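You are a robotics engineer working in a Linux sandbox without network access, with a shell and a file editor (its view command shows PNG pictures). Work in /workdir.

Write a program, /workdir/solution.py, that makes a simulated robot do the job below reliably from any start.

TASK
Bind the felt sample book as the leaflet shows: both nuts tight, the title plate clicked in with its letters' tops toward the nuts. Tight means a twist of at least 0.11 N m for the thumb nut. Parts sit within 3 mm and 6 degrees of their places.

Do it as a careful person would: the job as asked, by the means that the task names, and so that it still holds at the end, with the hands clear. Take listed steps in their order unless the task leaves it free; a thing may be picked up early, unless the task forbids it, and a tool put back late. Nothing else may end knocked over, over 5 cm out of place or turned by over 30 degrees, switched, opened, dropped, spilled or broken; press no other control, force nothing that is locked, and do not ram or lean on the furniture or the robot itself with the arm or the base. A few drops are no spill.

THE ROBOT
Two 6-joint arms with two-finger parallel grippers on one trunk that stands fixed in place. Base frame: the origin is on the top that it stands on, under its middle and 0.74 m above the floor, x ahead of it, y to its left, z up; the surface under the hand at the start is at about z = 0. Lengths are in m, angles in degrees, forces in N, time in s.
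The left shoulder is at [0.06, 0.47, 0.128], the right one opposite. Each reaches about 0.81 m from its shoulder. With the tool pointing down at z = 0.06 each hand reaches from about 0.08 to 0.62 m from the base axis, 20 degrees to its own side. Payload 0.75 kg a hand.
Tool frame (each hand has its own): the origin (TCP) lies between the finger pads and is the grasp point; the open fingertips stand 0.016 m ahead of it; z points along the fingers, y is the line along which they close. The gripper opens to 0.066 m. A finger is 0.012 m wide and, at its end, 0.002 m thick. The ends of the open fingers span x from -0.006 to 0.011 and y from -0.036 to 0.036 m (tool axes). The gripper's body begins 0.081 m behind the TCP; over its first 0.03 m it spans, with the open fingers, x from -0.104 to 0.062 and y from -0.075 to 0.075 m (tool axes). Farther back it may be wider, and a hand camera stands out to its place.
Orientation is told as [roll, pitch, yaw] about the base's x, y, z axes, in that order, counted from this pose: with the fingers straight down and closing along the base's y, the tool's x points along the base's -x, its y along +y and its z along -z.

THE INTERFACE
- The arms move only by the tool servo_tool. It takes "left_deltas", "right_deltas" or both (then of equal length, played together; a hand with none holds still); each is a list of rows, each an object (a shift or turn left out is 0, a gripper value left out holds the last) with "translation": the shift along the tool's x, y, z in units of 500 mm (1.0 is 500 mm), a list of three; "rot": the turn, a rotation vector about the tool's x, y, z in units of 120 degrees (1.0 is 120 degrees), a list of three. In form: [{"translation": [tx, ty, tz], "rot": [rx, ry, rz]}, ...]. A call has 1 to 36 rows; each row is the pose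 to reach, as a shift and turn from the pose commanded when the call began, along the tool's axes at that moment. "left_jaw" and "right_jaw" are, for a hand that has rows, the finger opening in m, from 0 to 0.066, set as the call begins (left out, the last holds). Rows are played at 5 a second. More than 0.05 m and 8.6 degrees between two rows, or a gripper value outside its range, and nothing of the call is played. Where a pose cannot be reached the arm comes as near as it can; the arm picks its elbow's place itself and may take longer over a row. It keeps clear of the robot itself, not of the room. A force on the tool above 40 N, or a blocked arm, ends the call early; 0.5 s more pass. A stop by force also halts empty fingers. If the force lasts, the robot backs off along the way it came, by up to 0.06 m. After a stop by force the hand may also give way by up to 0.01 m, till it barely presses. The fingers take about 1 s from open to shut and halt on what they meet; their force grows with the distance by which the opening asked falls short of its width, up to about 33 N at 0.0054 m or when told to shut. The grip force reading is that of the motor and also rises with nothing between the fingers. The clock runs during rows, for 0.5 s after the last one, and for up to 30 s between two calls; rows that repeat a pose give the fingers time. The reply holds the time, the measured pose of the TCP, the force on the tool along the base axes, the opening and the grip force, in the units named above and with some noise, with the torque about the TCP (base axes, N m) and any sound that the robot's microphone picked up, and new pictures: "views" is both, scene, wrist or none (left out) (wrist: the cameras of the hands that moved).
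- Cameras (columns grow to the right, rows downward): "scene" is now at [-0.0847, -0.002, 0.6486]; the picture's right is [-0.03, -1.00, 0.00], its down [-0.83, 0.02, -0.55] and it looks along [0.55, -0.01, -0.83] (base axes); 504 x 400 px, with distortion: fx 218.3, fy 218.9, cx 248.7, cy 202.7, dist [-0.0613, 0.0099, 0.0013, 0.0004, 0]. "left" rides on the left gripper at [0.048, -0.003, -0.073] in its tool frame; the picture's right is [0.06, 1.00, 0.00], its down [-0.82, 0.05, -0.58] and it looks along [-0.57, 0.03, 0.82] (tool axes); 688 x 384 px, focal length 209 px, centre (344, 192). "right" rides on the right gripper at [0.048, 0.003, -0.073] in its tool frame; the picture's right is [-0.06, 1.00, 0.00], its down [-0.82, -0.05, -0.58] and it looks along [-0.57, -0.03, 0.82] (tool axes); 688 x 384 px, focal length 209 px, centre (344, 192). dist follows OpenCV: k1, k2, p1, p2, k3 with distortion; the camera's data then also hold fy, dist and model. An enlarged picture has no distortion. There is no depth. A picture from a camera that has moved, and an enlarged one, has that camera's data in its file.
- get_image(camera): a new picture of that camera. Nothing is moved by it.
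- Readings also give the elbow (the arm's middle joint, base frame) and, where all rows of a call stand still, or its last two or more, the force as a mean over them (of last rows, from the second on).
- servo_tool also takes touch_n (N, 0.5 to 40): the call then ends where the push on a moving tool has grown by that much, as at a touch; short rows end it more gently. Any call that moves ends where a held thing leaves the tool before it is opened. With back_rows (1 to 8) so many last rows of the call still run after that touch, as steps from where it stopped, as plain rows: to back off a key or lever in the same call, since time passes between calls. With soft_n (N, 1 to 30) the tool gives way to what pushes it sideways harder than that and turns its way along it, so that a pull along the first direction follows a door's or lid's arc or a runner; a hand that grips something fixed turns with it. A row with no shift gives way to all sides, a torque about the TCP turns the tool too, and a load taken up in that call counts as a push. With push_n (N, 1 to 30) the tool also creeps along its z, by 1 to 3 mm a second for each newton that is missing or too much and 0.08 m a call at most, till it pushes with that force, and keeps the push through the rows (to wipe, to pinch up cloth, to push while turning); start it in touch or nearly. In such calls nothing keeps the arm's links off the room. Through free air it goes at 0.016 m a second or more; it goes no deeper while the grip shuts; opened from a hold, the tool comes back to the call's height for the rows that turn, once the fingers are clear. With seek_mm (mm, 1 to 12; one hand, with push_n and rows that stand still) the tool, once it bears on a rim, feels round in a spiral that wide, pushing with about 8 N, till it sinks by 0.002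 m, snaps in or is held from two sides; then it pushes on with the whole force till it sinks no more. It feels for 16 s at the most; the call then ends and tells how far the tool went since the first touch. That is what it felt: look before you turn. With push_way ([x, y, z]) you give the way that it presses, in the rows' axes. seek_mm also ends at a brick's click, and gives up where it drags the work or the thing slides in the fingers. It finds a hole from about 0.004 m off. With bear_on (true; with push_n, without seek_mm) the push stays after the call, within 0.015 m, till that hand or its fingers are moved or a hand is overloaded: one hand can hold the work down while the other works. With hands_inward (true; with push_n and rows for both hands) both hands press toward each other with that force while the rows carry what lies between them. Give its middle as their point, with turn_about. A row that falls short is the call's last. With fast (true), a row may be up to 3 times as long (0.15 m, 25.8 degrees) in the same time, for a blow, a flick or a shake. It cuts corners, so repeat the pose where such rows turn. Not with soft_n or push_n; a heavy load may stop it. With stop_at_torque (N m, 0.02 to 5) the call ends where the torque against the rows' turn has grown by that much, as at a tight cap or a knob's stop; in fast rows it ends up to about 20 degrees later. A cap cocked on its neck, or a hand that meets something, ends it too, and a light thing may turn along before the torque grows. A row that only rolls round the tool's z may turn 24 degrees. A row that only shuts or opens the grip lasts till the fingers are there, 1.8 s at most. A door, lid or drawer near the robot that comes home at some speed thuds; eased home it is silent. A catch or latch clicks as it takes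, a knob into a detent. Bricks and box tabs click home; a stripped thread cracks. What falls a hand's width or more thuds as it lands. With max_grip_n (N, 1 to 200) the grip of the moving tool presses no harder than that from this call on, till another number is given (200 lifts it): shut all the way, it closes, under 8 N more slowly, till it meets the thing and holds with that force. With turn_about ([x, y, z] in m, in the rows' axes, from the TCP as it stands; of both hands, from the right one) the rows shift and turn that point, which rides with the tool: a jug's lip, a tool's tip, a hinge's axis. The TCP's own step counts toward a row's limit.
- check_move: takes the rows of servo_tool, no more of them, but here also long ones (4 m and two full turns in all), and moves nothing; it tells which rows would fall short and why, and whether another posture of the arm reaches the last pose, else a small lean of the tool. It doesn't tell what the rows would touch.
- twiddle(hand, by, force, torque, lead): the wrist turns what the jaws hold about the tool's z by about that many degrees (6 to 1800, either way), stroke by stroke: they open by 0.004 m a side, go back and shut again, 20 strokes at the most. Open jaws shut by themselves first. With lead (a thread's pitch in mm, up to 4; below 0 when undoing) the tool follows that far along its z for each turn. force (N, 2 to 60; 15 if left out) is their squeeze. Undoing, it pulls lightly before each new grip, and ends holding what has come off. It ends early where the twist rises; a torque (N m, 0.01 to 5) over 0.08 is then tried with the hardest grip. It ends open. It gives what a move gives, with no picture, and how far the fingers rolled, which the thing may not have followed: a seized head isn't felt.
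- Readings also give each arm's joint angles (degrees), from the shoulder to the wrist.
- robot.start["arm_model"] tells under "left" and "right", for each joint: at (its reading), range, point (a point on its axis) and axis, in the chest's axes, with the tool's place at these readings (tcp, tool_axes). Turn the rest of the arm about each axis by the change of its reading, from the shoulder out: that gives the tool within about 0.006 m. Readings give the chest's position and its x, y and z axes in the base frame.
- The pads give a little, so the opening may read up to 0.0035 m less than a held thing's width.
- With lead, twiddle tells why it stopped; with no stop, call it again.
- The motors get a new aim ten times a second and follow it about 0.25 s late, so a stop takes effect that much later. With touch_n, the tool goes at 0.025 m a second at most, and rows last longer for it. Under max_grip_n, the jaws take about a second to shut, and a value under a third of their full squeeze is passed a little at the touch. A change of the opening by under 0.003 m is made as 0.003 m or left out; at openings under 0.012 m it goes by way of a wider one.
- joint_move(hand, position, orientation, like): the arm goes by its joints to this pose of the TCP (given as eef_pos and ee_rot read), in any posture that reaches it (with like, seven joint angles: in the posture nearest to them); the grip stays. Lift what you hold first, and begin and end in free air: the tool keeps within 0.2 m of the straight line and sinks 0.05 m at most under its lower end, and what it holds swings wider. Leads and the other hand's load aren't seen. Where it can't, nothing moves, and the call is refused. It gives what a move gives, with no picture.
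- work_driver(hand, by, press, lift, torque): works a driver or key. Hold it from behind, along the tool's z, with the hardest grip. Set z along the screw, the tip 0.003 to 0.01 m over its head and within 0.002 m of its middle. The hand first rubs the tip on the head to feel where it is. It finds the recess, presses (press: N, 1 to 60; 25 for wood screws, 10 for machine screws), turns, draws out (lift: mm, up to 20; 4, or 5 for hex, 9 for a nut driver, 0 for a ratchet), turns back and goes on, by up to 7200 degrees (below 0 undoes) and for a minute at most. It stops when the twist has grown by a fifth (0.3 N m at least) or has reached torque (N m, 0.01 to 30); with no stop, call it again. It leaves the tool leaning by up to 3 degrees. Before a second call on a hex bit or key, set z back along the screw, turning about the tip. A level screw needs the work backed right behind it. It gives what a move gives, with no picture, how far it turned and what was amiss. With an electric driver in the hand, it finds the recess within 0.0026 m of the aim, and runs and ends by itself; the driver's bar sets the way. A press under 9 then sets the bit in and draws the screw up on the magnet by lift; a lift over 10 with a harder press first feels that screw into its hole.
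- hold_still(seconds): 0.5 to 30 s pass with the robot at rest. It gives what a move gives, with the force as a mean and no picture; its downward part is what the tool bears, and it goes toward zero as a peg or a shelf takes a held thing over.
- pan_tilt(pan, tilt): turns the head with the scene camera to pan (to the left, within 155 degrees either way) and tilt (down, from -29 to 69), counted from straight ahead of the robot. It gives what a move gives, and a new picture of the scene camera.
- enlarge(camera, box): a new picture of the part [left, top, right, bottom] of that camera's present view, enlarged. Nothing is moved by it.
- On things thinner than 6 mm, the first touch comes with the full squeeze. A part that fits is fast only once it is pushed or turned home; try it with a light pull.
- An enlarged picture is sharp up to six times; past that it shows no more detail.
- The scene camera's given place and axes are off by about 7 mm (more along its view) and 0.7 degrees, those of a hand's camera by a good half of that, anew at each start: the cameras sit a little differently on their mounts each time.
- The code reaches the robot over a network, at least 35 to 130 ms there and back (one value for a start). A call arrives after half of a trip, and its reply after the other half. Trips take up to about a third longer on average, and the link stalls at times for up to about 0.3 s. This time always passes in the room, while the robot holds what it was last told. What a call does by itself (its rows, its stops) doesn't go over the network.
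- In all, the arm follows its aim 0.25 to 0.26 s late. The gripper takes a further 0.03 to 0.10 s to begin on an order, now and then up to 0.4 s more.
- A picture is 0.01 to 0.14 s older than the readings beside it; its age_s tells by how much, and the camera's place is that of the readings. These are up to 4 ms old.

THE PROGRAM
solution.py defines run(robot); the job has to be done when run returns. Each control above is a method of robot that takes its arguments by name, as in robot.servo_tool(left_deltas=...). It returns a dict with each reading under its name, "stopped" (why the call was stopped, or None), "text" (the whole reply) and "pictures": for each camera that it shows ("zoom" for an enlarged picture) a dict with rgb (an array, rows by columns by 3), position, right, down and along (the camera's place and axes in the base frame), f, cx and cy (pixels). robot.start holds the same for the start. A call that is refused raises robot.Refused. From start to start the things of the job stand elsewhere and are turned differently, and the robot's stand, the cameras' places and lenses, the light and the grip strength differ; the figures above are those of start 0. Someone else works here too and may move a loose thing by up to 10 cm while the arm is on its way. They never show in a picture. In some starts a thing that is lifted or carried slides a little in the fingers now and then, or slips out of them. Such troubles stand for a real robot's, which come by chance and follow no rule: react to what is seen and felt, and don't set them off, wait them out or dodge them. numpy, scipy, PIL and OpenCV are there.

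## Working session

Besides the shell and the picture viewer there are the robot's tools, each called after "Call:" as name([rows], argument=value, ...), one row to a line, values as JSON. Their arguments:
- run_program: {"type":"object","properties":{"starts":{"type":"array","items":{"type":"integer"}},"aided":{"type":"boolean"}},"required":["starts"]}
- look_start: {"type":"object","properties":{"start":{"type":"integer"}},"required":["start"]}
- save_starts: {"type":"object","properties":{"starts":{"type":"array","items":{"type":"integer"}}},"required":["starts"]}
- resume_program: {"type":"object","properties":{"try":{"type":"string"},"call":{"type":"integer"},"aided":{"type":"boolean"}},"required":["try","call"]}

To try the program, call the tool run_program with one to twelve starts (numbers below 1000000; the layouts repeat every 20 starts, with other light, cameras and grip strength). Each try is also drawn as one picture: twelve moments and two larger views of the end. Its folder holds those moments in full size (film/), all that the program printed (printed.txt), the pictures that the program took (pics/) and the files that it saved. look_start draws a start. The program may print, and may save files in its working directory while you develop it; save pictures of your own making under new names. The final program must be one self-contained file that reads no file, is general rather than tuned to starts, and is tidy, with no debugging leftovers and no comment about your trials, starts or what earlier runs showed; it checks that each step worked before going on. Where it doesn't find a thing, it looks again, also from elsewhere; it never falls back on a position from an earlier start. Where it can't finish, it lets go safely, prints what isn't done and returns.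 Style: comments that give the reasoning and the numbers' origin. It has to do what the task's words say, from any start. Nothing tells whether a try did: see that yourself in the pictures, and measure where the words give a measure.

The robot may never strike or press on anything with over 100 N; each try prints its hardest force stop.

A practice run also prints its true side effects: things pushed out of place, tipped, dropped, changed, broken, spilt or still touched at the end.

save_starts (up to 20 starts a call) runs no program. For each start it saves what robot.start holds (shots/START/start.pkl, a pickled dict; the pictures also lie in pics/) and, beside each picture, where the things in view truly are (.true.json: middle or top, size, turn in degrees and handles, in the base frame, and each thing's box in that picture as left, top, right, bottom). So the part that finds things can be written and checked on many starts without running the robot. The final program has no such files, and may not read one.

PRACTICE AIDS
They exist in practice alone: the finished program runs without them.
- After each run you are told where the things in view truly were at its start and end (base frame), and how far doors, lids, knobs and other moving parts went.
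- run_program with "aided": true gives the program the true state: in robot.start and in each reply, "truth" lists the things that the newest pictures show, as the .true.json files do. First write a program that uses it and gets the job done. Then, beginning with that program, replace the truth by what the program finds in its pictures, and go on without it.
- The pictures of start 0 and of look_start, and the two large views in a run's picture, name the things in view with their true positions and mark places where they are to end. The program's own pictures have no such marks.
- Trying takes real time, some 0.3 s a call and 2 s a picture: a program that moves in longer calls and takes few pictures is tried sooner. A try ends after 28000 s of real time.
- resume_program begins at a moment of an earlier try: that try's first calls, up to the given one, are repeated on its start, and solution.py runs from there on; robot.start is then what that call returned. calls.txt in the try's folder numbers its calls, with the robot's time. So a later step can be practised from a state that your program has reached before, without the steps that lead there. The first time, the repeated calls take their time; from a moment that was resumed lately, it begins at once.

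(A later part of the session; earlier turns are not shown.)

Call:
run_program(starts=[242,243,244,245,246,247,248,249,251,252,254,270])

```text
start 242: the program ran to its end; ended at 926 s after 720 calls; force stops 0; side effects: none; picture: runs/071_start242/film.png
truly, at the start (base frame, m): green sample leaf middle [0.275, 0.164, 0.022], turned -90.0 degrees; spacer strip middle [0.275, 0.325, 0.022], turned -90.0 degrees; blue sample leaf middle [0.455, -0.186, 0.022], turned -90.0 degrees; spacer strip middle [0.365, 0.325, 0.022], turned -90.0 degrees; red sample leaf middle [0.455, 0.164, 0.022], turned -90.0 degrees; spacer strip middle [0.455, 0.325, 0.022], turned -90.0 degrees; yellow sample leaf middle [0.275, -0.186, 0.022], turned -90.0 degrees; spacer strip middle [0.275, -0.345, 0.022], turned -90.0 degrees; pink sample leaf middle [0.365, 0.164, 0.022], turned -90.0 degrees; spacer strip middle [0.365, -0.345, 0.022], turned -90.0 degrees; front cover middle [0.365, -0.181, 0.023], turned -90.0 degrees; thumb nut middle [0.388, -0.089, 0.019], turned 163.0 degrees; thumb nut middle [0.395, -0.013, 0.019], turned 69.0 degrees; title plate middle [0.465, -0.01, 0.023], turned -90.0 degrees; back cover middle [0.305, -0.01, 0.033], turned -90.0 degrees; sample book kit board middle [0.365, -0.01, 0.01], turned -90.0 degrees
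truly, at the end (base frame, m): green sample leaf middle [0.305, -0.011, 0.019], turned -90.0 degrees; blue sample leaf middle [0.305, -0.012, 0.024], turned -90.0 degrees; red sample leaf middle [0.305, -0.013, 0.029], turned -90.0 degrees; yellow sample leaf middle [0.304, -0.012, 0.034], turned -90.0 degrees; pink sample leaf middle [0.304, -0.012, 0.039], turned -90.0 degrees; front cover middle [0.305, -0.007, 0.044], turned -90.0 degrees; thumb nut middle [0.323, 0.029, 0.051], turned 5.0 degrees; thumb nut middle [0.323, -0.051, 0.051], turned 71.0 degrees; title plate middle [0.296, -0.007, 0.048], turned -90.0 degrees; back cover middle [0.305, -0.011, 0.033], turned -90.0 degrees; sample book kit board middle [0.365, -0.01, 0.01], turned -90.0 degrees
The book is bound.

start 243: the program ran to its end; ended at 1364 s after 1045 calls; force stops 0; side effects: none; picture: runs/071_start243/film.png
truly, at the start (base frame, m): green sample leaf middle [0.275, 0.164, 0.022], turned -90.0 degrees; spacer strip middle [0.275, 0.325, 0.022], turned -90.0 degrees; blue sample leaf middle [0.455, -0.186, 0.022], turned -90.0 degrees; spacer strip middle [0.365, 0.325, 0.022], turned -90.0 degrees; red sample leaf middle [0.455, 0.164, 0.022], turned -90.0 degrees; spacer strip middle [0.455, 0.325, 0.022], turned -90.0 degrees; yellow sample leaf middle [0.275, -0.186, 0.022], turned -90.0 degrees; spacer strip middle [0.275, -0.345, 0.022], turned -90.0 degrees; pink sample leaf middle [0.365, 0.164, 0.022], turned -90.0 degrees; spacer strip middle [0.365, -0.345, 0.022], turned -90.0 degrees; front cover middle [0.365, -0.181, 0.023], turned -90.0 degrees; thumb nut middle [0.49, 0.051, 0.019], turned 110.0 degrees; thumb nut middle [0.377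, -0.03, 0.019], turned -80.0 degrees; title plate middle [0.465, -0.01, 0.023], turned -90.0 degrees; back cover middle [0.305, -0.01, 0.033], turned -90.0 degrees; sample book kit board middle [0.365, -0.01, 0.01], turned -90.0 degrees
truly, at the end (base frame, m): blue sample leaf middle [0.304, -0.012, 0.024], turned -90.0 degrees; yellow sample leaf middle [0.305, -0.013, 0.034], turned -90.0 degrees; pink sample leaf middle [0.305, -0.012, 0.039], turned -90.0 degrees; front cover middle [0.305, -0.008, 0.044], turned -90.0 degrees; thumb nut middle [0.322, 0.029, 0.051], turned 62.0 degrees; thumb nut middle [0.322, -0.051, 0.051], turned -91.0 degrees; title plate middle [0.296, -0.008, 0.048], turned -91.0 degrees; back cover middle [0.304, -0.011, 0.033], turned -90.0 degrees; sample book kit board middle [0.365, -0.01, 0.01], turned -90.0 degrees
green leaf: stopped in row 10 (left hand): the held thing left the tool; the commanded pose is now the measured one
blue leaf: stopped in row 8 (right hand): the held thing left the tool; the commanded pose is now the measured one
blue leaf: no grip reaches it
blue leaf: it lay badly and has been moved
The book is bound.

start 244: the program ran to its end; ended at 913 s after 721 calls; force stops 0; side effects: none; picture: runs/071_start244/film.png
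truly, at the start (base frame, m): green sample leaf middle [0.275, 0.214, 0.022], turned -90.0 degrees; spacer strip middle [0.275, 0.375, 0.022], turned -90.0 degrees; blue sample leaf middle [0.455, -0.136, 0.022], turned -90.0 degrees; spacer strip middle [0.365, 0.375, 0.022], turned -90.0 degrees; red sample leaf middle [0.455, 0.214, 0.022], turned -90.0 degrees; spacer strip middle [0.455, 0.375, 0.022], turned -90.0 degrees; yellow sample leaf middle [0.275, -0.136, 0.022], turned -90.0 degrees; spacer strip middle [0.275, -0.295, 0.022], turned -90.0 degrees; pink sample leaf middle [0.365, 0.214, 0.022], turned -90.0 degrees; spacer strip middle [0.365, -0.295, 0.022], turned -90.0 degrees; front cover middle [0.365, -0.131, 0.023], turned -90.0 degrees; thumb nut middle [0.503, 0.069, 0.019], turned 41.0 degrees; thumb nut middle [0.361, 0.05, 0.019], turned 50.0 degrees; title plate middle [0.465, 0.04, 0.023], turned -90.0 degrees; back cover middle [0.305, 0.04, 0.033], turned -90.0 degrees; sample book kit board middle [0.365, 0.04, 0.01], turned -90.0 degrees
truly, at the end (base frame, m): green sample leaf middle [0.304, 0.04, 0.019], turned -90.0 degrees; spacer strip middle [0.322, 0.041, 0.02], turned -90.0 degrees; blue sample leaf middle [0.305, 0.04, 0.024], turned -90.0 degrees; spacer strip middle [0.323, 0.041, 0.025], turned -90.0 degrees; red sample leaf middle [0.304, 0.04, 0.029], turned -90.0 degrees; spacer strip middle [0.323, 0.041, 0.03], turned -90.0 degrees; yellow sample leaf middle [0.304, 0.04, 0.034], turned -90.0 degrees; spacer strip middle [0.323, 0.041, 0.035], turned -90.0 degrees; pink sample leaf middle [0.304, 0.04, 0.039], turned -90.0 degrees; spacer strip middle [0.323, 0.04, 0.04], turned -90.0 degrees; front cover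 middle [0.305, 0.045, 0.044], turned -90.0 degrees; thumb nut middle [0.323, 0.081, 0.051], turned -25.0 degrees; thumb nut middle [0.322, 0.001, 0.051], turned -27.0 degrees; title plate middle [0.296, 0.045, 0.048], turned -90.0 degrees; back cover middle [0.305, 0.041, 0.033], turned -90.0 degrees; sample book kit board middle [0.365, 0.04, 0.01], turned -90.0 degrees
The book is bound.

start 245: the program ran to its end; ended at 918 s after 739 calls; force stops 0; side effects: none; picture: runs/071_start245/film.png
truly, at the start (base frame, m): green sample leaf middle [0.275, 0.164, 0.022], turned -90.0 degrees; spacer strip middle [0.275, 0.325, 0.022], turned -90.0 degrees; blue sample leaf middle [0.455, -0.186, 0.022], turned -90.0 degrees; spacer strip middle [0.365, 0.325, 0.022], turned -90.0 degrees; red sample leaf middle [0.455, 0.164, 0.022], turned -90.0 degrees; spacer strip middle [0.455, 0.325, 0.022], turned -90.0 degrees; yellow sample leaf middle [0.275, -0.186, 0.022], turned -90.0 degrees; spacer strip middle [0.275, -0.345, 0.022], turned -90.0 degrees; pink sample leaf middle [0.365, 0.164, 0.022], turned -90.0 degrees; spacer strip middle [0.365, -0.345, 0.022], turned -90.0 degrees; front cover middle [0.365, -0.181, 0.023], turned -90.0 degrees; thumb nut middle [0.383, 0.006, 0.019], turned 89.0 degrees; thumb nut middle [0.465, -0.081, 0.019], turned 46.0 degrees; title plate middle [0.465, -0.01, 0.023], turned -90.0 degrees; back cover middle [0.305, -0.01, 0.033], turned -90.0 degrees; sample book kit board middle [0.365, -0.01, 0.01], turned -90.0 degrees
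truly, at the end (base frame, m): green sample leaf middle [0.305, -0.013, 0.019], turned -90.0 degrees; blue sample leaf middle [0.304, -0.012, 0.024], turned -90.0 degrees; red sample leaf middle [0.304, -0.013, 0.029], turned -90.0 degrees; yellow sample leaf middle [0.305, -0.013, 0.034], turned -90.0 degrees; pink sample leaf middle [0.304, -0.013, 0.039], turned -90.0 degrees; front cover middle [0.305, -0.008, 0.044], turned -90.0 degrees; thumb nut middle [0.322, 0.029, 0.051], turned 53.0 degrees; thumb nut middle [0.322, -0.051, 0.051], turned 35.0 degrees; title plate middle [0.296, -0.008, 0.048], turned -90.0 degrees; back cover middle [0.304, -0.011, 0.033], turned -90.0 degrees; sample book kit board middle [0.365, -0.01, 0.01], turned -90.0 degrees
The book is bound.

start 246: the program ran to its end; ended at 965 s after 787 calls; force stops 0; side effects: none; picture: runs/071_start246/film.png
truly, at the start (base frame, m): green sample leaf middle [0.275, 0.114, 0.022], turned -90.0 degrees; spacer strip middle [0.275, 0.275, 0.022], turned -90.0 degrees; blue sample leaf middle [0.455, -0.236, 0.022], turned -90.0 degrees; spacer strip middle [0.365, 0.275, 0.022], turned -90.0 degrees; red sample leaf middle [0.455, 0.114, 0.022], turned -90.0 degrees; spacer strip middle [0.455, 0.275, 0.022], turned -90.0 degrees; yellow sample leaf middle [0.275, -0.236, 0.022], turned -90.0 degrees; spacer strip middle [0.275, -0.395, 0.022], turned -90.0 degrees; pink sample leaf middle [0.365, 0.114, 0.022], turned -90.0 degrees; spacer strip middle [0.365, -0.395, 0.022], turned -90.0 degrees; front cover middle [0.365, -0.231, 0.023], turned -90.0 degrees; thumb nut middle [0.423, -0.029, 0.019], turned -172.0 degrees; thumb nut middle [0.387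, -0.145, 0.019], turned 150.0 degrees; title plate middle [0.465, -0.06, 0.023], turned -90.0 degrees; back cover middle [0.305, -0.06, 0.033], turned -90.0 degrees; sample book kit board middle [0.365, -0.06, 0.01], turned -90.0 degrees
truly, at the end (base frame, m): green sample leaf middle [0.304, -0.061, 0.019], turned -90.0 degrees; spacer strip middle [0.323, -0.06, 0.02], turned -90.0 degrees; blue sample leaf middle [0.304, -0.061, 0.024], turned -90.0 degrees; red sample leaf middle [0.304, -0.062, 0.029], turned -90.0 degrees; yellow sample leaf middle [0.304, -0.062, 0.034], turned -90.0 degrees; spacer strip middle [0.322, -0.06, 0.035], turned -90.0 degrees; pink sample leaf middle [0.304, -0.062, 0.039], turned -90.0 degrees; spacer strip middle [0.322, -0.061, 0.04], turned -90.0 degrees; front cover middle [0.304, -0.057, 0.044], turned -90.0 degrees; thumb nut middle [0.322, -0.021, 0.051], turned 171.0 degrees; thumb nut middle [0.322, -0.101, 0.051], turned 122.0 degrees; title plate middle [0.295, -0.057, 0.048], turned -91.0 degrees; back cover middle [0.304, -0.061, 0.033], turned -90.0 degrees; sample book kit board middle [0.365, -0.06, 0.01], turned -90.0 degrees
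title plate: it is not where it was
The book is bound.

start 247: the program ran to its end; ended at 1394 s after 899 calls; force stops 0; side effects: none; picture: runs/071_start247/film.png
truly, at the start (base frame, m): green sample leaf middle [0.275, 0.164, 0.022], turned -90.0 degrees; spacer strip middle [0.275, 0.325, 0.022], turned -90.0 degrees; blue sample leaf middle [0.455, -0.186, 0.022], turned -90.0 degrees; spacer strip middle [0.365, 0.325, 0.022], turned -90.0 degrees; red sample leaf middle [0.455, 0.164, 0.022], turned -90.0 degrees; spacer strip middle [0.455, 0.325, 0.022], turned -90.0 degrees; yellow sample leaf middle [0.275, -0.186, 0.022], turned -90.0 degrees; spacer strip middle [0.275, -0.345, 0.022], turned -90.0 degrees; pink sample leaf middle [0.365, 0.164, 0.022], turned -90.0 degrees; spacer strip middle [0.365, -0.345, 0.022], turned -90.0 degrees; front cover middle [0.365, -0.181, 0.023], turned -90.0 degrees; thumb nut middle [0.449, 0.06, 0.019], turned -132.0 degrees; thumb nut middle [0.4, 0.072, 0.019], turned -149.0 degrees; title plate middle [0.465, -0.01, 0.023], turned -90.0 degrees; back cover middle [0.305, -0.01, 0.033], turned -90.0 degrees; sample book kit board middle [0.365, -0.01, 0.01], turned -90.0 degrees
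truly, at the end (base frame, m): green sample leaf middle [0.304, -0.012, 0.019], turned -91.0 degrees; blue sample leaf middle [0.304, -0.012, 0.024], turned -91.0 degrees; red sample leaf middle [0.305, -0.013, 0.029], turned -90.0 degrees; yellow sample leaf middle [0.305, -0.013, 0.034], turned -90.0 degrees; pink sample leaf middle [0.304, -0.013, 0.039], turned -90.0 degrees; front cover middle [0.304, -0.007, 0.044], turned -91.0 degrees; thumb nut middle [0.323, 0.029, 0.051], turned -178.0 degrees; thumb nut middle [0.322, -0.051, 0.051], turned -93.0 degrees; title plate middle [0.295, -0.007, 0.048], turned -91.0 degrees; back cover middle [0.305, -0.011, 0.033], turned -90.0 degrees; sample book kit board middle [0.365, -0.01, 0.01], turned -90.0 degrees
thumb nut: it does not lie in its seat
thumb nut: it lay tipped and has been turned
The book is bound.

start 248: the program ran to its end; ended at 956 s after 763 calls; force stops 0; side effects: none; picture: runs/071_start248/film.png
truly, at the start (base frame, m): green sample leaf middle [0.275, 0.164, 0.022], turned -90.0 degrees; spacer strip middle [0.275, 0.325, 0.022], turned -90.0 degrees; blue sample leaf middle [0.455, -0.186, 0.022], turned -90.0 degrees; spacer strip middle [0.365, 0.325, 0.022], turned -90.0 degrees; red sample leaf middle [0.455, 0.164, 0.022], turned -90.0 degrees; spacer strip middle [0.455, 0.325, 0.022], turned -90.0 degrees; yellow sample leaf middle [0.275, -0.186, 0.022], turned -90.0 degrees; spacer strip middle [0.275, -0.345, 0.022], turned -90.0 degrees; pink sample leaf middle [0.365, 0.164, 0.022], turned -90.0 degrees; spacer strip middle [0.365, -0.345, 0.022], turned -90.0 degrees; front cover middle [0.365, -0.181, 0.023], turned -90.0 degrees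; thumb nut middle [0.485, 0.068, 0.019], turned 78.0 degrees; thumb nut middle [0.43, -0.072, 0.019], turned -56.0 degrees; title plate middle [0.465, -0.01, 0.023], turned -90.0 degrees; back cover middle [0.305, -0.01, 0.033], turned -90.0 degrees; sample book kit board middle [0.365, -0.01, 0.01], turned -90.0 degrees
truly, at the end (base frame, m): green sample leaf middle [0.304, -0.012, 0.019], turned -90.0 degrees; blue sample leaf middle [0.304, -0.011, 0.024], turned -90.0 degrees; red sample leaf middle [0.305, -0.012, 0.029], turned -90.0 degrees; yellow sample leaf middle [0.305, -0.011, 0.034], turned -90.0 degrees; pink sample leaf middle [0.305, -0.012, 0.039], turned -90.0 degrees; front cover middle [0.305, -0.007, 0.044], turned -90.0 degrees; thumb nut middle [0.322, 0.03, 0.051], turned 22.0 degrees; thumb nut middle [0.322, -0.05, 0.051], turned -95.0 degrees; title plate middle [0.296, -0.007, 0.048], turned -91.0 degrees; back cover middle [0.304, -0.01, 0.033], turned -90.0 degrees; sample book kit board middle [0.365, -0.01, 0.01], turned -90.0 degrees
spacer 5: the book is not where it was
The book is bound.

start 249: the program ran to its end; ended at 1798 s after 1209 calls; force stops 0; side effects: none; picture: runs/071_start249/film.png
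truly, at the start (base frame, m): green sample leaf middle [0.275, 0.164, 0.022], turned -90.0 degrees; spacer strip middle [0.275, 0.325, 0.022], turned -90.0 degrees; blue sample leaf middle [0.455, -0.186, 0.022], turned -90.0 degrees; spacer strip middle [0.365, 0.325, 0.022], turned -90.0 degrees; red sample leaf middle [0.455, 0.164, 0.022], turned -90.0 degrees; spacer strip middle [0.455, 0.325, 0.022], turned -90.0 degrees; yellow sample leaf middle [0.275, -0.186, 0.022], turned -90.0 degrees; spacer strip middle [0.275, -0.345, 0.022], turned -90.0 degrees; pink sample leaf middle [0.365, 0.164, 0.022], turned -90.0 degrees; spacer strip middle [0.365, -0.345, 0.022], turned -90.0 degrees; front cover middle [0.365, -0.181, 0.023], turned -90.0 degrees; thumb nut middle [0.5, -0.034, 0.019], turned 167.0 degrees; thumb nut middle [0.432, -0.089, 0.019], turned -44.0 degrees; title plate middle [0.465, -0.01, 0.023], turned -90.0 degrees; back cover middle [0.305, -0.01, 0.033], turned -90.0 degrees; sample book kit board middle [0.365, -0.01, 0.01], turned -90.0 degrees
truly, at the end (base frame, m): green sample leaf middle [0.305, -0.011, 0.019], turned -90.0 degrees; blue sample leaf middle [0.306, -0.011, 0.024], turned -90.0 degrees; spacer strip middle [0.323, -0.01, 0.025], turned -90.0 degrees; red sample leaf middle [0.305, -0.01, 0.029], turned -90.0 degrees; yellow sample leaf middle [0.305, -0.011, 0.034], turned -90.0 degrees; spacer strip middle [0.323, -0.009, 0.035], turned -90.0 degrees; pink sample leaf middle [0.305, -0.01, 0.039], turned -90.0 degrees; front cover middle [0.306, -0.006, 0.044], turned -90.0 degrees; thumb nut middle [0.324, -0.049, 0.051], turned 163.0 degrees; thumb nut middle [0.324, 0.031, 0.051], turned -121.0 degrees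; title plate middle [0.492, -0.007, 0.015], turned -89.0 degrees; back cover middle [0.306, -0.009, 0.033], turned -90.0 degrees; sample book kit board middle [0.365, -0.01, 0.01], turned -90.0 degrees
spacer 5: stopped in row 19 (right hand): the held thing left the tool; the commanded pose is now the measured one
thumb nut: the book has left its nest
title plate: the fingers missed it
title plate: the fingers missed it
title plate: the fingers missed it
title plate: it lay badly and has been moved
title plate: it is not where it was
Stopped: the title plate is nowhere to be seen. Not done: title plate

start 251: the program ran to its end; ended at 986 s after 781 calls; force stops 0; side effects: none; picture: runs/071_start251/film.png
truly, at the start (base frame, m): green sample leaf middle [0.275, 0.214, 0.022], turned -90.0 degrees; spacer strip middle [0.275, 0.375, 0.022], turned -90.0 degrees; blue sample leaf middle [0.455, -0.136, 0.022], turned -90.0 degrees; spacer strip middle [0.365, 0.375, 0.022], turned -90.0 degrees; red sample leaf middle [0.455, 0.214, 0.022], turned -90.0 degrees; spacer strip middle [0.455, 0.375, 0.022], turned -90.0 degrees; yellow sample leaf middle [0.275, -0.136, 0.022], turned -90.0 degrees; spacer strip middle [0.275, -0.295, 0.022], turned -90.0 degrees; pink sample leaf middle [0.365, 0.214, 0.022], turned -90.0 degrees; spacer strip middle [0.365, -0.295, 0.022], turned -90.0 degrees; front cover middle [0.365, -0.131, 0.023], turned -90.0 degrees; thumb nut middle [0.386, -0.031, 0.019], turned 52.0 degrees; thumb nut middle [0.475, -0.044, 0.019], turned -7.0 degrees; title plate middle [0.465, 0.04, 0.023], turned -90.0 degrees; back cover middle [0.305, 0.04, 0.033], turned -90.0 degrees; sample book kit board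 middle [0.365, 0.04, 0.01], turned -90.0 degrees
truly, at the end (base frame, m): green sample leaf middle [0.303, 0.04, 0.019], turned -90.0 degrees; spacer strip middle [0.322, 0.041, 0.02], turned -90.0 degrees; blue sample leaf middle [0.304, 0.04, 0.024], turned -90.0 degrees; spacer strip middle [0.322, 0.041, 0.025], turned -90.0 degrees; red sample leaf middle [0.304, 0.04, 0.029], turned -90.0 degrees; spacer strip middle [0.322, 0.04, 0.03], turned -90.0 degrees; yellow sample leaf middle [0.303, 0.039, 0.034], turned -90.0 degrees; spacer strip middle [0.322, 0.04, 0.035], turned -90.0 degrees; pink sample leaf middle [0.304, 0.039, 0.039], turned -90.0 degrees; spacer strip middle [0.322, 0.04, 0.04], turned -90.0 degrees; front cover middle [0.304, 0.045, 0.044], turned -90.0 degrees; thumb nut middle [0.322, 0.001, 0.051], turned 14.0 degrees; thumb nut middle [0.322, 0.081, 0.051], turned -72.0 degrees; title plate middle [0.295, 0.045, 0.048], turned -90.0 degrees; back cover middle [0.304, 0.041, 0.033], turned -90.0 degrees; sample book kit board middle [0.365, 0.04, 0.01], turned -90.0 degrees
title plate: it is not where it was
The book is bound.

start 252: the program ran to its end; ended at 953 s after 734 calls; force stops 0; side effects: none; picture: runs/071_start252/film.png
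truly, at the start (base frame, m): green sample leaf middle [0.275, 0.164, 0.022], turned -90.0 degrees; spacer strip middle [0.275, 0.325, 0.022], turned -90.0 degrees; blue sample leaf middle [0.455, -0.186, 0.022], turned -90.0 degrees; spacer strip middle [0.365, 0.325, 0.022], turned -90.0 degrees; red sample leaf middle [0.455, 0.164, 0.022], turned -90.0 degrees; spacer strip middle [0.455, 0.325, 0.022], turned -90.0 degrees; yellow sample leaf middle [0.275, -0.186, 0.022], turned -90.0 degrees; spacer strip middle [0.275, -0.345, 0.022], turned -90.0 degrees; pink sample leaf middle [0.365, 0.164, 0.022], turned -90.0 degrees; spacer strip middle [0.365, -0.345, 0.022], turned -90.0 degrees; front cover middle [0.365, -0.181, 0.023], turned -90.0 degrees; thumb nut middle [0.477, -0.079, 0.019], turned 68.0 degrees; thumb nut middle [0.437, 0.047, 0.019], turned 71.0 degrees; title plate middle [0.465, -0.01, 0.023], turned -90.0 degrees; back cover middle [0.305, -0.01, 0.033], turned -90.0 degrees; sample book kit board middle [0.365, -0.01, 0.01], turned -90.0 degrees
truly, at the end (base frame, m): green sample leaf middle [0.304, -0.013, 0.019], turned -90.0 degrees; blue sample leaf middle [0.304, -0.012, 0.024], turned -90.0 degrees; red sample leaf middle [0.305, -0.013, 0.029], turned -90.0 degrees; yellow sample leaf middle [0.304, -0.012, 0.034], turned -90.0 degrees; pink sample leaf middle [0.304, -0.012, 0.039], turned -90.0 degrees; front cover middle [0.305, -0.008, 0.044], turned -90.0 degrees; thumb nut middle [0.322, -0.051, 0.051], turned 129.0 degrees; thumb nut middle [0.323, 0.029, 0.051], turned 15.0 degrees; title plate middle [0.296, -0.008, 0.048], turned -91.0 degrees; back cover middle [0.304, -0.011, 0.033], turned -90.0 degrees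; sample book kit board middle [0.365, -0.01, 0.01], turned -90.0 degrees
The book is bound.

start 254: the program ran to its end; ended at 967 s after 782 calls; force stops 0; side effects: none; picture: runs/071_start254/film.png
truly, at the start (base frame, m): green sample leaf middle [0.275, 0.114, 0.022], turned -90.0 degrees; spacer strip middle [0.275, 0.275, 0.022], turned -90.0 degrees; blue sample leaf middle [0.455, -0.236, 0.022], turned -90.0 degrees; spacer strip middle [0.365, 0.275, 0.022], turned -90.0 degrees; red sample leaf middle [0.455, 0.114, 0.022], turned -90.0 degrees; spacer strip middle [0.455, 0.275, 0.022], turned -90.0 degrees; yellow sample leaf middle [0.275, -0.236, 0.022], turned -90.0 degrees; spacer strip middle [0.275, -0.395, 0.022], turned -90.0 degrees; pink sample leaf middle [0.365, 0.114, 0.022], turned -90.0 degrees; spacer strip middle [0.365, -0.395, 0.022], turned -90.0 degrees; front cover middle [0.365, -0.231, 0.023], turned -90.0 degrees; thumb nut middle [0.406, -0.14, 0.019], turned -26.0 degrees; thumb nut middle [0.448, -0.005, 0.019], turned -163.0 degrees; title plate middle [0.465, -0.06, 0.023], turned -90.0 degrees; back cover middle [0.305, -0.06, 0.033], turned -90.0 degrees; sample book kit board middle [0.365, -0.06, 0.01], turned -90.0 degrees
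truly, at the end (base frame, m): green sample leaf middle [0.306, -0.063, 0.019], turned -90.0 degrees; blue sample leaf middle [0.306, -0.062, 0.024], turned -90.0 degrees; spacer strip middle [0.324, -0.061, 0.025], turned -90.0 degrees; red sample leaf middle [0.305, -0.062, 0.029], turned -90.0 degrees; spacer strip middle [0.324, -0.06, 0.03], turned -90.0 degrees; yellow sample leaf middle [0.306, -0.062, 0.034], turned -90.0 degrees; spacer strip middle [0.324, -0.06, 0.035], turned -90.0 degrees; pink sample leaf middle [0.305, -0.062, 0.039], turned -90.0 degrees; spacer strip middle [0.324, -0.061, 0.04], turned -90.0 degrees; front cover middle [0.306, -0.058, 0.044], turned -90.0 degrees; thumb nut middle [0.323, -0.101, 0.051], turned -54.0 degrees; thumb nut middle [0.323, -0.021, 0.051], turned 175.0 degrees; title plate middle [0.297, -0.058, 0.048], turned -90.0 degrees; back cover middle [0.305, -0.061, 0.033], turned -90.0 degrees; sample book kit board middle [0.365, -0.06, 0.01], turned -90.0 degrees
title plate: it is not where it was
The book is bound.

start 270: the program ran to its end; ended at 1546 s after 1091 calls; force stops 0; side effects: none; picture: runs/071_start270/film.png
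truly, at the start (base frame, m): green sample leaf middle [0.275, 0.214, 0.022], turned -90.0 degrees; spacer strip middle [0.275, 0.375, 0.022], turned -90.0 degrees; blue sample leaf middle [0.455, -0.136, 0.022], turned -90.0 degrees; spacer strip middle [0.365, 0.375, 0.022], turned -90.0 degrees; red sample leaf middle [0.455, 0.214, 0.022], turned -90.0 degrees; spacer strip middle [0.455, 0.375, 0.022], turned -90.0 degrees; yellow sample leaf middle [0.275, -0.136, 0.022], turned -90.0 degrees; spacer strip middle [0.275, -0.295, 0.022], turned -90.0 degrees; pink sample leaf middle [0.365, 0.214, 0.022], turned -90.0 degrees; spacer strip middle [0.365, -0.295, 0.022], turned -90.0 degrees; front cover middle [0.365, -0.131, 0.023], turned -90.0 degrees; thumb nut middle [0.524, -0.004, 0.011], turned 2.0 degrees; thumb nut middle [0.397, 0.106, 0.019], turned 6.0 degrees; title plate middle [0.465, 0.04, 0.023], turned -90.0 degrees; back cover middle [0.305, 0.04, 0.033], turned -90.0 degrees; sample book kit board middle [0.365, 0.04, 0.01], turned -90.0 degrees
truly, at the end (base frame, m): green sample leaf middle [0.306, 0.039, 0.019], turned -90.0 degrees; spacer strip middle [0.324, 0.04, 0.02], turned -90.0 degrees; blue sample leaf middle [0.305, 0.039, 0.024], turned -90.0 degrees; spacer strip middle [0.323, 0.04, 0.025], turned -90.0 degrees; red sample leaf middle [0.306, 0.039, 0.029], turned -90.0 degrees; spacer strip middle [0.324, 0.041, 0.03], turned -90.0 degrees; yellow sample leaf middle [0.306, 0.04, 0.034], turned -90.0 degrees; spacer strip middle [0.324, 0.04, 0.035], turned -90.0 degrees; pink sample leaf middle [0.306, 0.039, 0.039], turned -90.0 degrees; spacer strip middle [0.324, 0.041, 0.04], turned -90.0 degrees; front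 cover middle [0.306, 0.045, 0.044], turned -90.0 degrees; thumb nut middle [0.324, 0.001, 0.051], turned 105.0 degrees; thumb nut middle [0.324, 0.081, 0.051], turned -39.0 degrees; title plate middle [0.297, 0.045, 0.048], turned -90.0 degrees; back cover middle [0.306, 0.041, 0.033], turned -90.0 degrees; sample book kit board middle [0.365, 0.04, 0.01], turned -90.0 degrees
spacer 2: stopped in row 17 (left hand): the held thing left the tool; the commanded pose is now the measured one
spacer 2: it lay badly and has been moved
front cover: stopped in row 3 (right hand): the held thing left the tool; the commanded pose is now the measured one
thumb nut: the fingers missed it
thumb nut: it lay tipped and has been turned
thumb nut: it lay tipped and has been turned
thumb nut: it lay tipped and has been turned
thumb nut: it lay tipped and has been turned
title plate: the fingers missed it
The book is bound.
```

View /workdir/runs/071_start249/film.png

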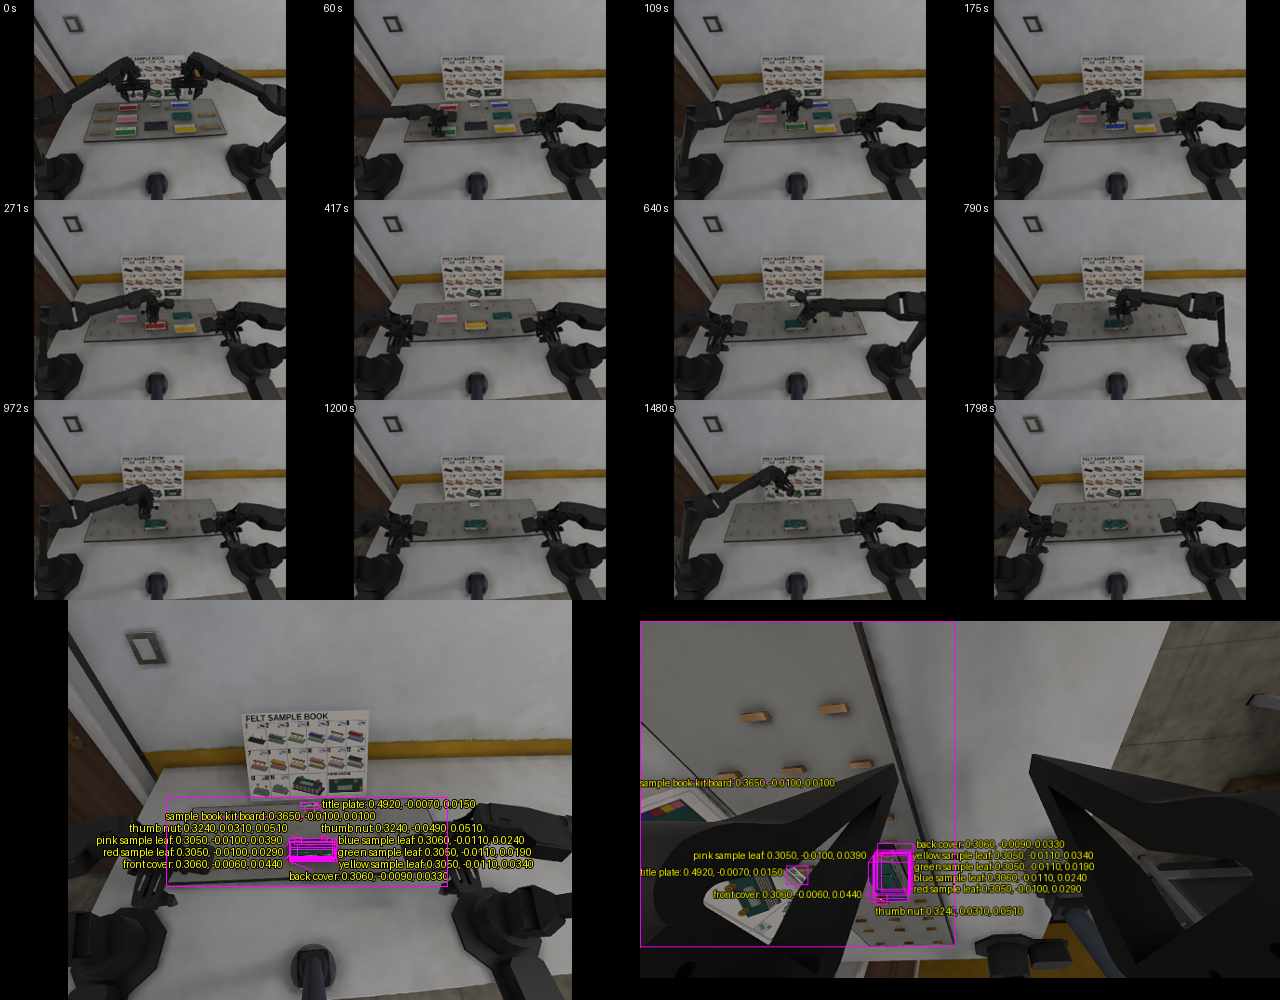

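View /workdir/runs/071_start243/film.png

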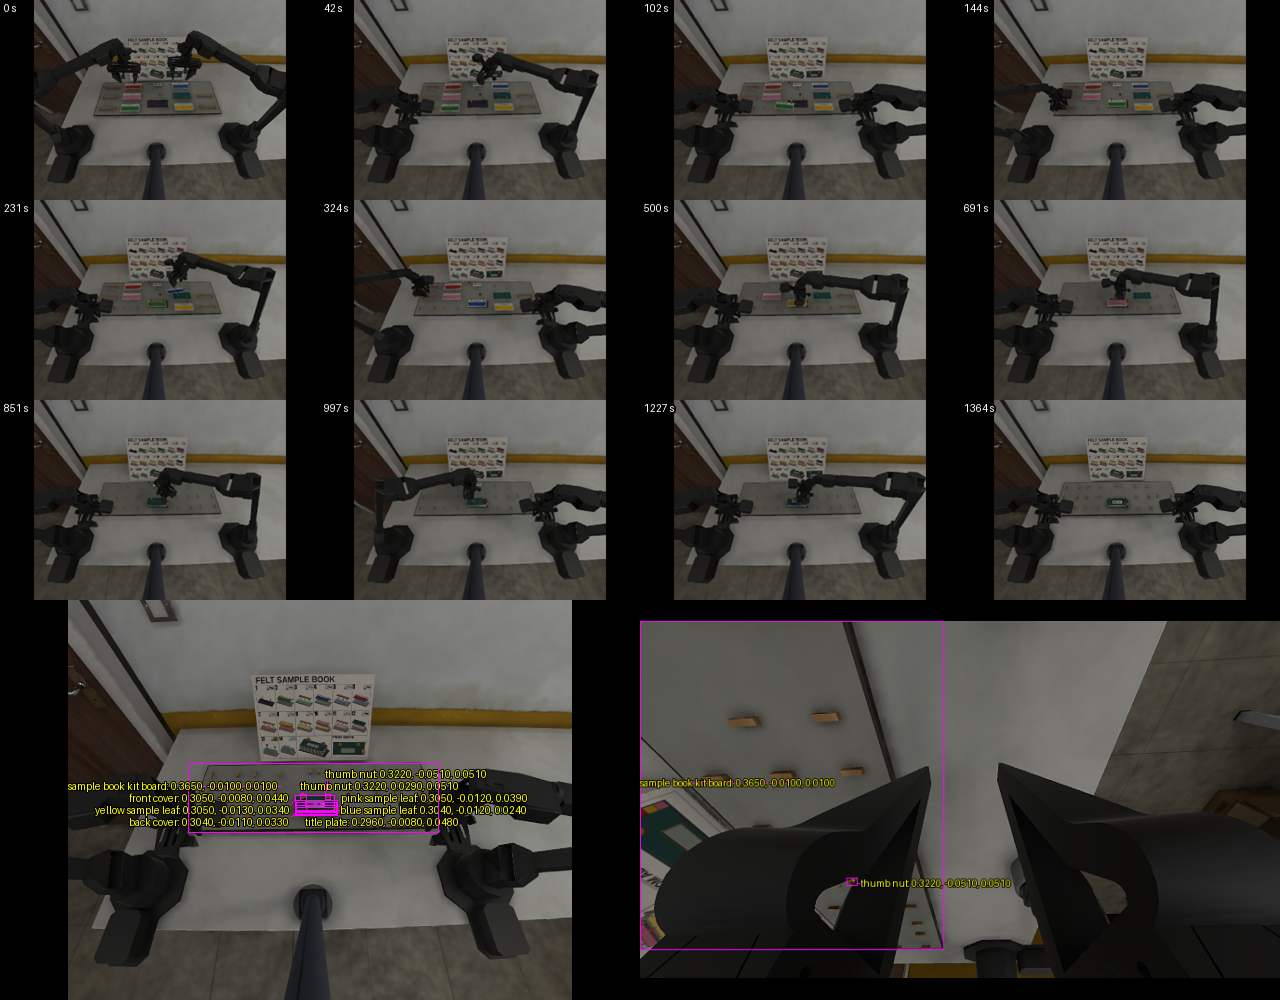

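```bash
cd /workdir; ls runs/071_start249 runs/071_start249/pics | head -20; ls runs/071_start249/pics/*.png | tail -80 | xargs -n1 basename | tr '\n' ' '; tail -250 runs/071_start249/calls.txt | cut -c1-150 | grep -n -v servo_tool | head -80
```

```text
runs/071_start249:
calls.txt
film
film.png
pics
printed.txt
solution.py

runs/071_start249/pics:
000_left.json
000_left.png
000_right.json
000_right.png
000_scene.json
000_scene.png
007_zoom.json
007_zoom.png
010_left.json
010_left.png
012_left.json
408_zoom.png 419_zoom.png 421_right.png 438_zoom.png 440_zoom.png 449_zoom.png 454_zoom.png 460_zoom.png 467_zoom.png 469_right.png 486_zoom.png 488_zoom.png 509_zoom.png 512_zoom.png 514_right.png 517_right.png 520_right.png 523_right.png 525_right.png 544_right.png 558_right.png 562_right.png 577_right.png 591_right.png 611_right.png 625_right.png 640_right.png 654_right.png 660_right.png 666_right.png 668_right.png 676_zoom.png 678_zoom.png 709_zoom.png 714_zoom.png 715_zoom.png 718_left.png 721_left.png 724_left.png 727_left.png 729_left.png 730_zoom.png 736_zoom.png 737_zoom.png 738_zoom.png 750_zoom.png 768_zoom.png 769_zoom.png 770_zoom.png 774_left.png 777_left.png 780_left.png 783_left.png 785_left.png 790_left.png 804_left.png 818_left.png 831_left.png 841_left.png 852_left.png 862_left.png 873_left.png 886_left.png 890_left.png 899_left.png 903_left.png 917_left.png 931_left.png 935_left.png 941_left.png 947_left.png 950_zoom.png 952_zoom.png 954_right.png 973_right.png 977_zoom.png 979_zoom.png 982_zoom.png 984_zoom.png 986_right.png 1:960 1287.7 s get_image
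18:977 1310.6 s get_image
21:980 1319.4 s enlarge
23:982 1324.3 s enlarge
25:984 1329.6 s enlarge
27:986 1334.5 s enlarge
29:988 1337.9 s enlarge
31:990 1341.3 s get_image
42:1001 1358.1 s get_image
44:1003 1360.3 s get_image
46:1005 1362.9 s get_image
49:1008 1371.3 s get_image
51:1010 1374.2 s enlarge
53:1012 1379.0 s enlarge
55:1014 1384.1 s enlarge
58:1017 1392.7 s enlarge
59:1018 1393.3 s enlarge
60:1019 1394.2 s enlarge
70:1029 1409.6 s enlarge
81:1040 1428.5 s enlarge
82:1041 1429.3 s enlarge
93:1052 1446.1 s enlarge
104:1063 1465.0 s enlarge
105:1064 1465.9 s enlarge
108:1067 1474.9 s enlarge
113:1072 1480.4 s get_image
115:1074 1482.8 s enlarge
118:1077 1491.6 s get_image
121:1080 1500.4 s get_image
124:1083 1508.8 s get_image
126:1085 1511.9 s get_image
129:1088 1519.5 s get_image
132:1091 1527.0 s get_image
135:1094 1534.8 s get_image
138:1097 1542.9 s get_image
141:1100 1550.3 s get_image
144:1103 1557.5 s get_image
146:1105 1561.4 s get_image
149:1108 1568.2 s get_image
152:1111 1574.6 s get_image
155:1114 1581.4 s get_image
158:1117 1589.7 s get_image
161:1120 1596.5 s get_image
164:1123 1601.7 s get_image
167:1126 1608.0 s get_image
170:1129 1615.4 s get_image
173:1132 1622.1 s get_image
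176:1135 1628.2 s get_image
178:1137 1632.8 s enlarge
181:1140 1641.0 s get_image
183:1142 1643.4 s enlarge
186:1145 1652.2 s get_image
189:1148 1660.7 s get_image
192:1151 1668.9 s get_image
194:1153 1672.0 s get_image
197:1156 1679.4 s get_image
200:1159 1686.8 s get_image
203:1162 1694.5 s get_image
206:1165 1702.5 s get_image
209:1168 1709.7 s get_image
212:1171 1716.7 s get_image
214:1173 1720.6 s get_image
217:1176 1727.2 s get_image
220:1179 1733.3 s get_image
223:1182 1740.3 s get_image
226:1185 1748.5 s get_image
229:1188 1755.2 s get_image
232:1191 1761.3 s enlarge
234:1193 1764.6 s get_image
237:1196 1770.8 s get_image
240:1199 1778.1 s get_image
243:1202 1784.7 s get_image
246:1205 1790.8 s get_image
```

```bash
cd /workdir && sed -n '945,1080p' runs/071_start249/calls.txt | cut -c1-120 | grep -v servo_tool | tr '\n' ';'; echo; ls runs/071_start249/pics/*.png | xargs -n1 basename | sort -n | awk -F_ '$1>=945 && $1<=1085' | tr '\n' ' '; cat tools/mont.py
```

```text
945 1249.7 s get_image;948 1258.3 s enlarge;950 1262.8 s enlarge;952 1267.4 s enlarge;955 1275.6 s enlarge;957 1278.8 s enlarge;960 1287.7 s get_image;977 1310.6 s get_image;980 1319.4 s enlarge;982 1324.3 s enlarge;984 1329.6 s enlarge;986 1334.5 s enlarge;988 1337.9 s enlarge;990 1341.3 s get_image;1001 1358.1 s get_image;1003 1360.3 s get_image;1005 1362.9 s get_image;1008 1371.3 s get_image;1010 1374.2 s enlarge;1012 1379.0 s enlarge;1014 1384.1 s enlarge;1017 1392.7 s enlarge;1018 1393.3 s enlarge;1019 1394.2 s enlarge;1029 1409.6 s enlarge;1040 1428.5 s enlarge;1041 1429.3 s enlarge;1052 1446.1 s enlarge;1063 1465.0 s enlarge;1064 1465.9 s enlarge;1067 1474.9 s enlarge;1072 1480.4 s get_image;1074 1482.8 s enlarge;1077 1491.6 s get_image;1080 1500.4 s get_image;
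947_left.png 950_zoom.png 952_zoom.png 954_right.png 973_right.png 977_zoom.png 979_zoom.png 982_zoom.png 984_zoom.png 986_right.png 1005_right.png 1008_zoom.png 1010_zoom.png 1013_zoom.png 1016_zoom.png 1018_zoom.png 1021_left.png 1038_left.png 1041_zoom.png 1043_zoom.png 1045_zoom.png 1048_zoom.png 1050_zoom.png 1052_right.png 1063_right.png 1065_right.png 1067_right.png 1070_left.png 1072_zoom.png 1074_zoom.png 1076_zoom.png 1079_zoom.png 1080_zoom.png 1081_zoom.png import sys
from PIL import Image, ImageDraw
# usage: mont.py out cols scale gain files...
out,cols,scale,gain=sys.argv[1],int(sys.argv[2]),float(sys.argv[3]),float(sys.argv[4])
fs=sys.argv[5:]
ims=[Image.open(f).convert('RGB') for f in fs]
w=max(i.width for i in ims);h=max(i.height for i in ims)
w=int(w*scale);h=int(h*scale)
rows=(len(ims)+cols-1)//cols
W=Image.new('RGB',(w*cols,h*rows))
for k,i in enumerate(ims):
    i=i.resize((int(i.width*scale),int(i.height*scale)),Image.LANCZOS).point(lambda v:min(255,int(v*gain)))
    ImageDraw.Draw(i).text((3,3),fs[k].split('/')[-1],fill=(255,255,0))
    W.paste(i,((k%cols)*w,(k//cols)*h))
W.save(out)
```

```bash
cd /workdir/runs/071_start249/pics && ls *.png | sort -n | awk -F_ '$1>=945' | tr '\n' ' '; python /workdir/tools/mont.py /tmp/m.png 4 0.55 1.6 $(ls *.png | sort -n | awk -F_ '$1>=1005 && $1<=1081' | head -24)
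```

```text
947_left.png 950_zoom.png 952_zoom.png 954_right.png 973_right.png 977_zoom.png 979_zoom.png 982_zoom.png 984_zoom.png 986_right.png 1005_right.png 1008_zoom.png 1010_zoom.png 1013_zoom.png 1016_zoom.png 1018_zoom.png 1021_left.png 1038_left.png 1041_zoom.png 1043_zoom.png 1045_zoom.png 1048_zoom.png 1050_zoom.png 1052_right.png 1063_right.png 1065_right.png 1067_right.png 1070_left.png 1072_zoom.png 1074_zoom.png 1076_zoom.png 1079_zoom.png 1080_zoom.png 1081_zoom.png 1092_zoom.png 1103_zoom.png 1104_zoom.png 1115_zoom.png 1126_zoom.png 1127_zoom.png 1130_zoom.png 1136_left.png 1138_zoom.png 1141_right.png 1144_left.png 1147_right.png 1149_right.png 1152_left.png 1155_right.png 1158_left.png 1161_right.png 1164_left.png 1167_right.png 1170_right.png 1173_left.png 1176_right.png 1179_left.png 1182_right.png 1185_left.png 1188_right.png 1191_left.png 1194_right.png 1197_left.png 1200_right.png 1202_zoom.png 1205_left.png 1207_zoom.png 1211_right.png 1214_left.png 1217_right.png 1219_right.png 1222_left.png 1225_right.png 1228_left.png 1231_right.png 1234_left.png 1237_right.png 1239_right.png 1242_left.png 1245_right.png 1249_left.png 1252_right.png 1255_left.png 1258_zoom.png 1260_right.png 1263_left.png 1266_right.png 1269_left.png 1272_right.png 
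```

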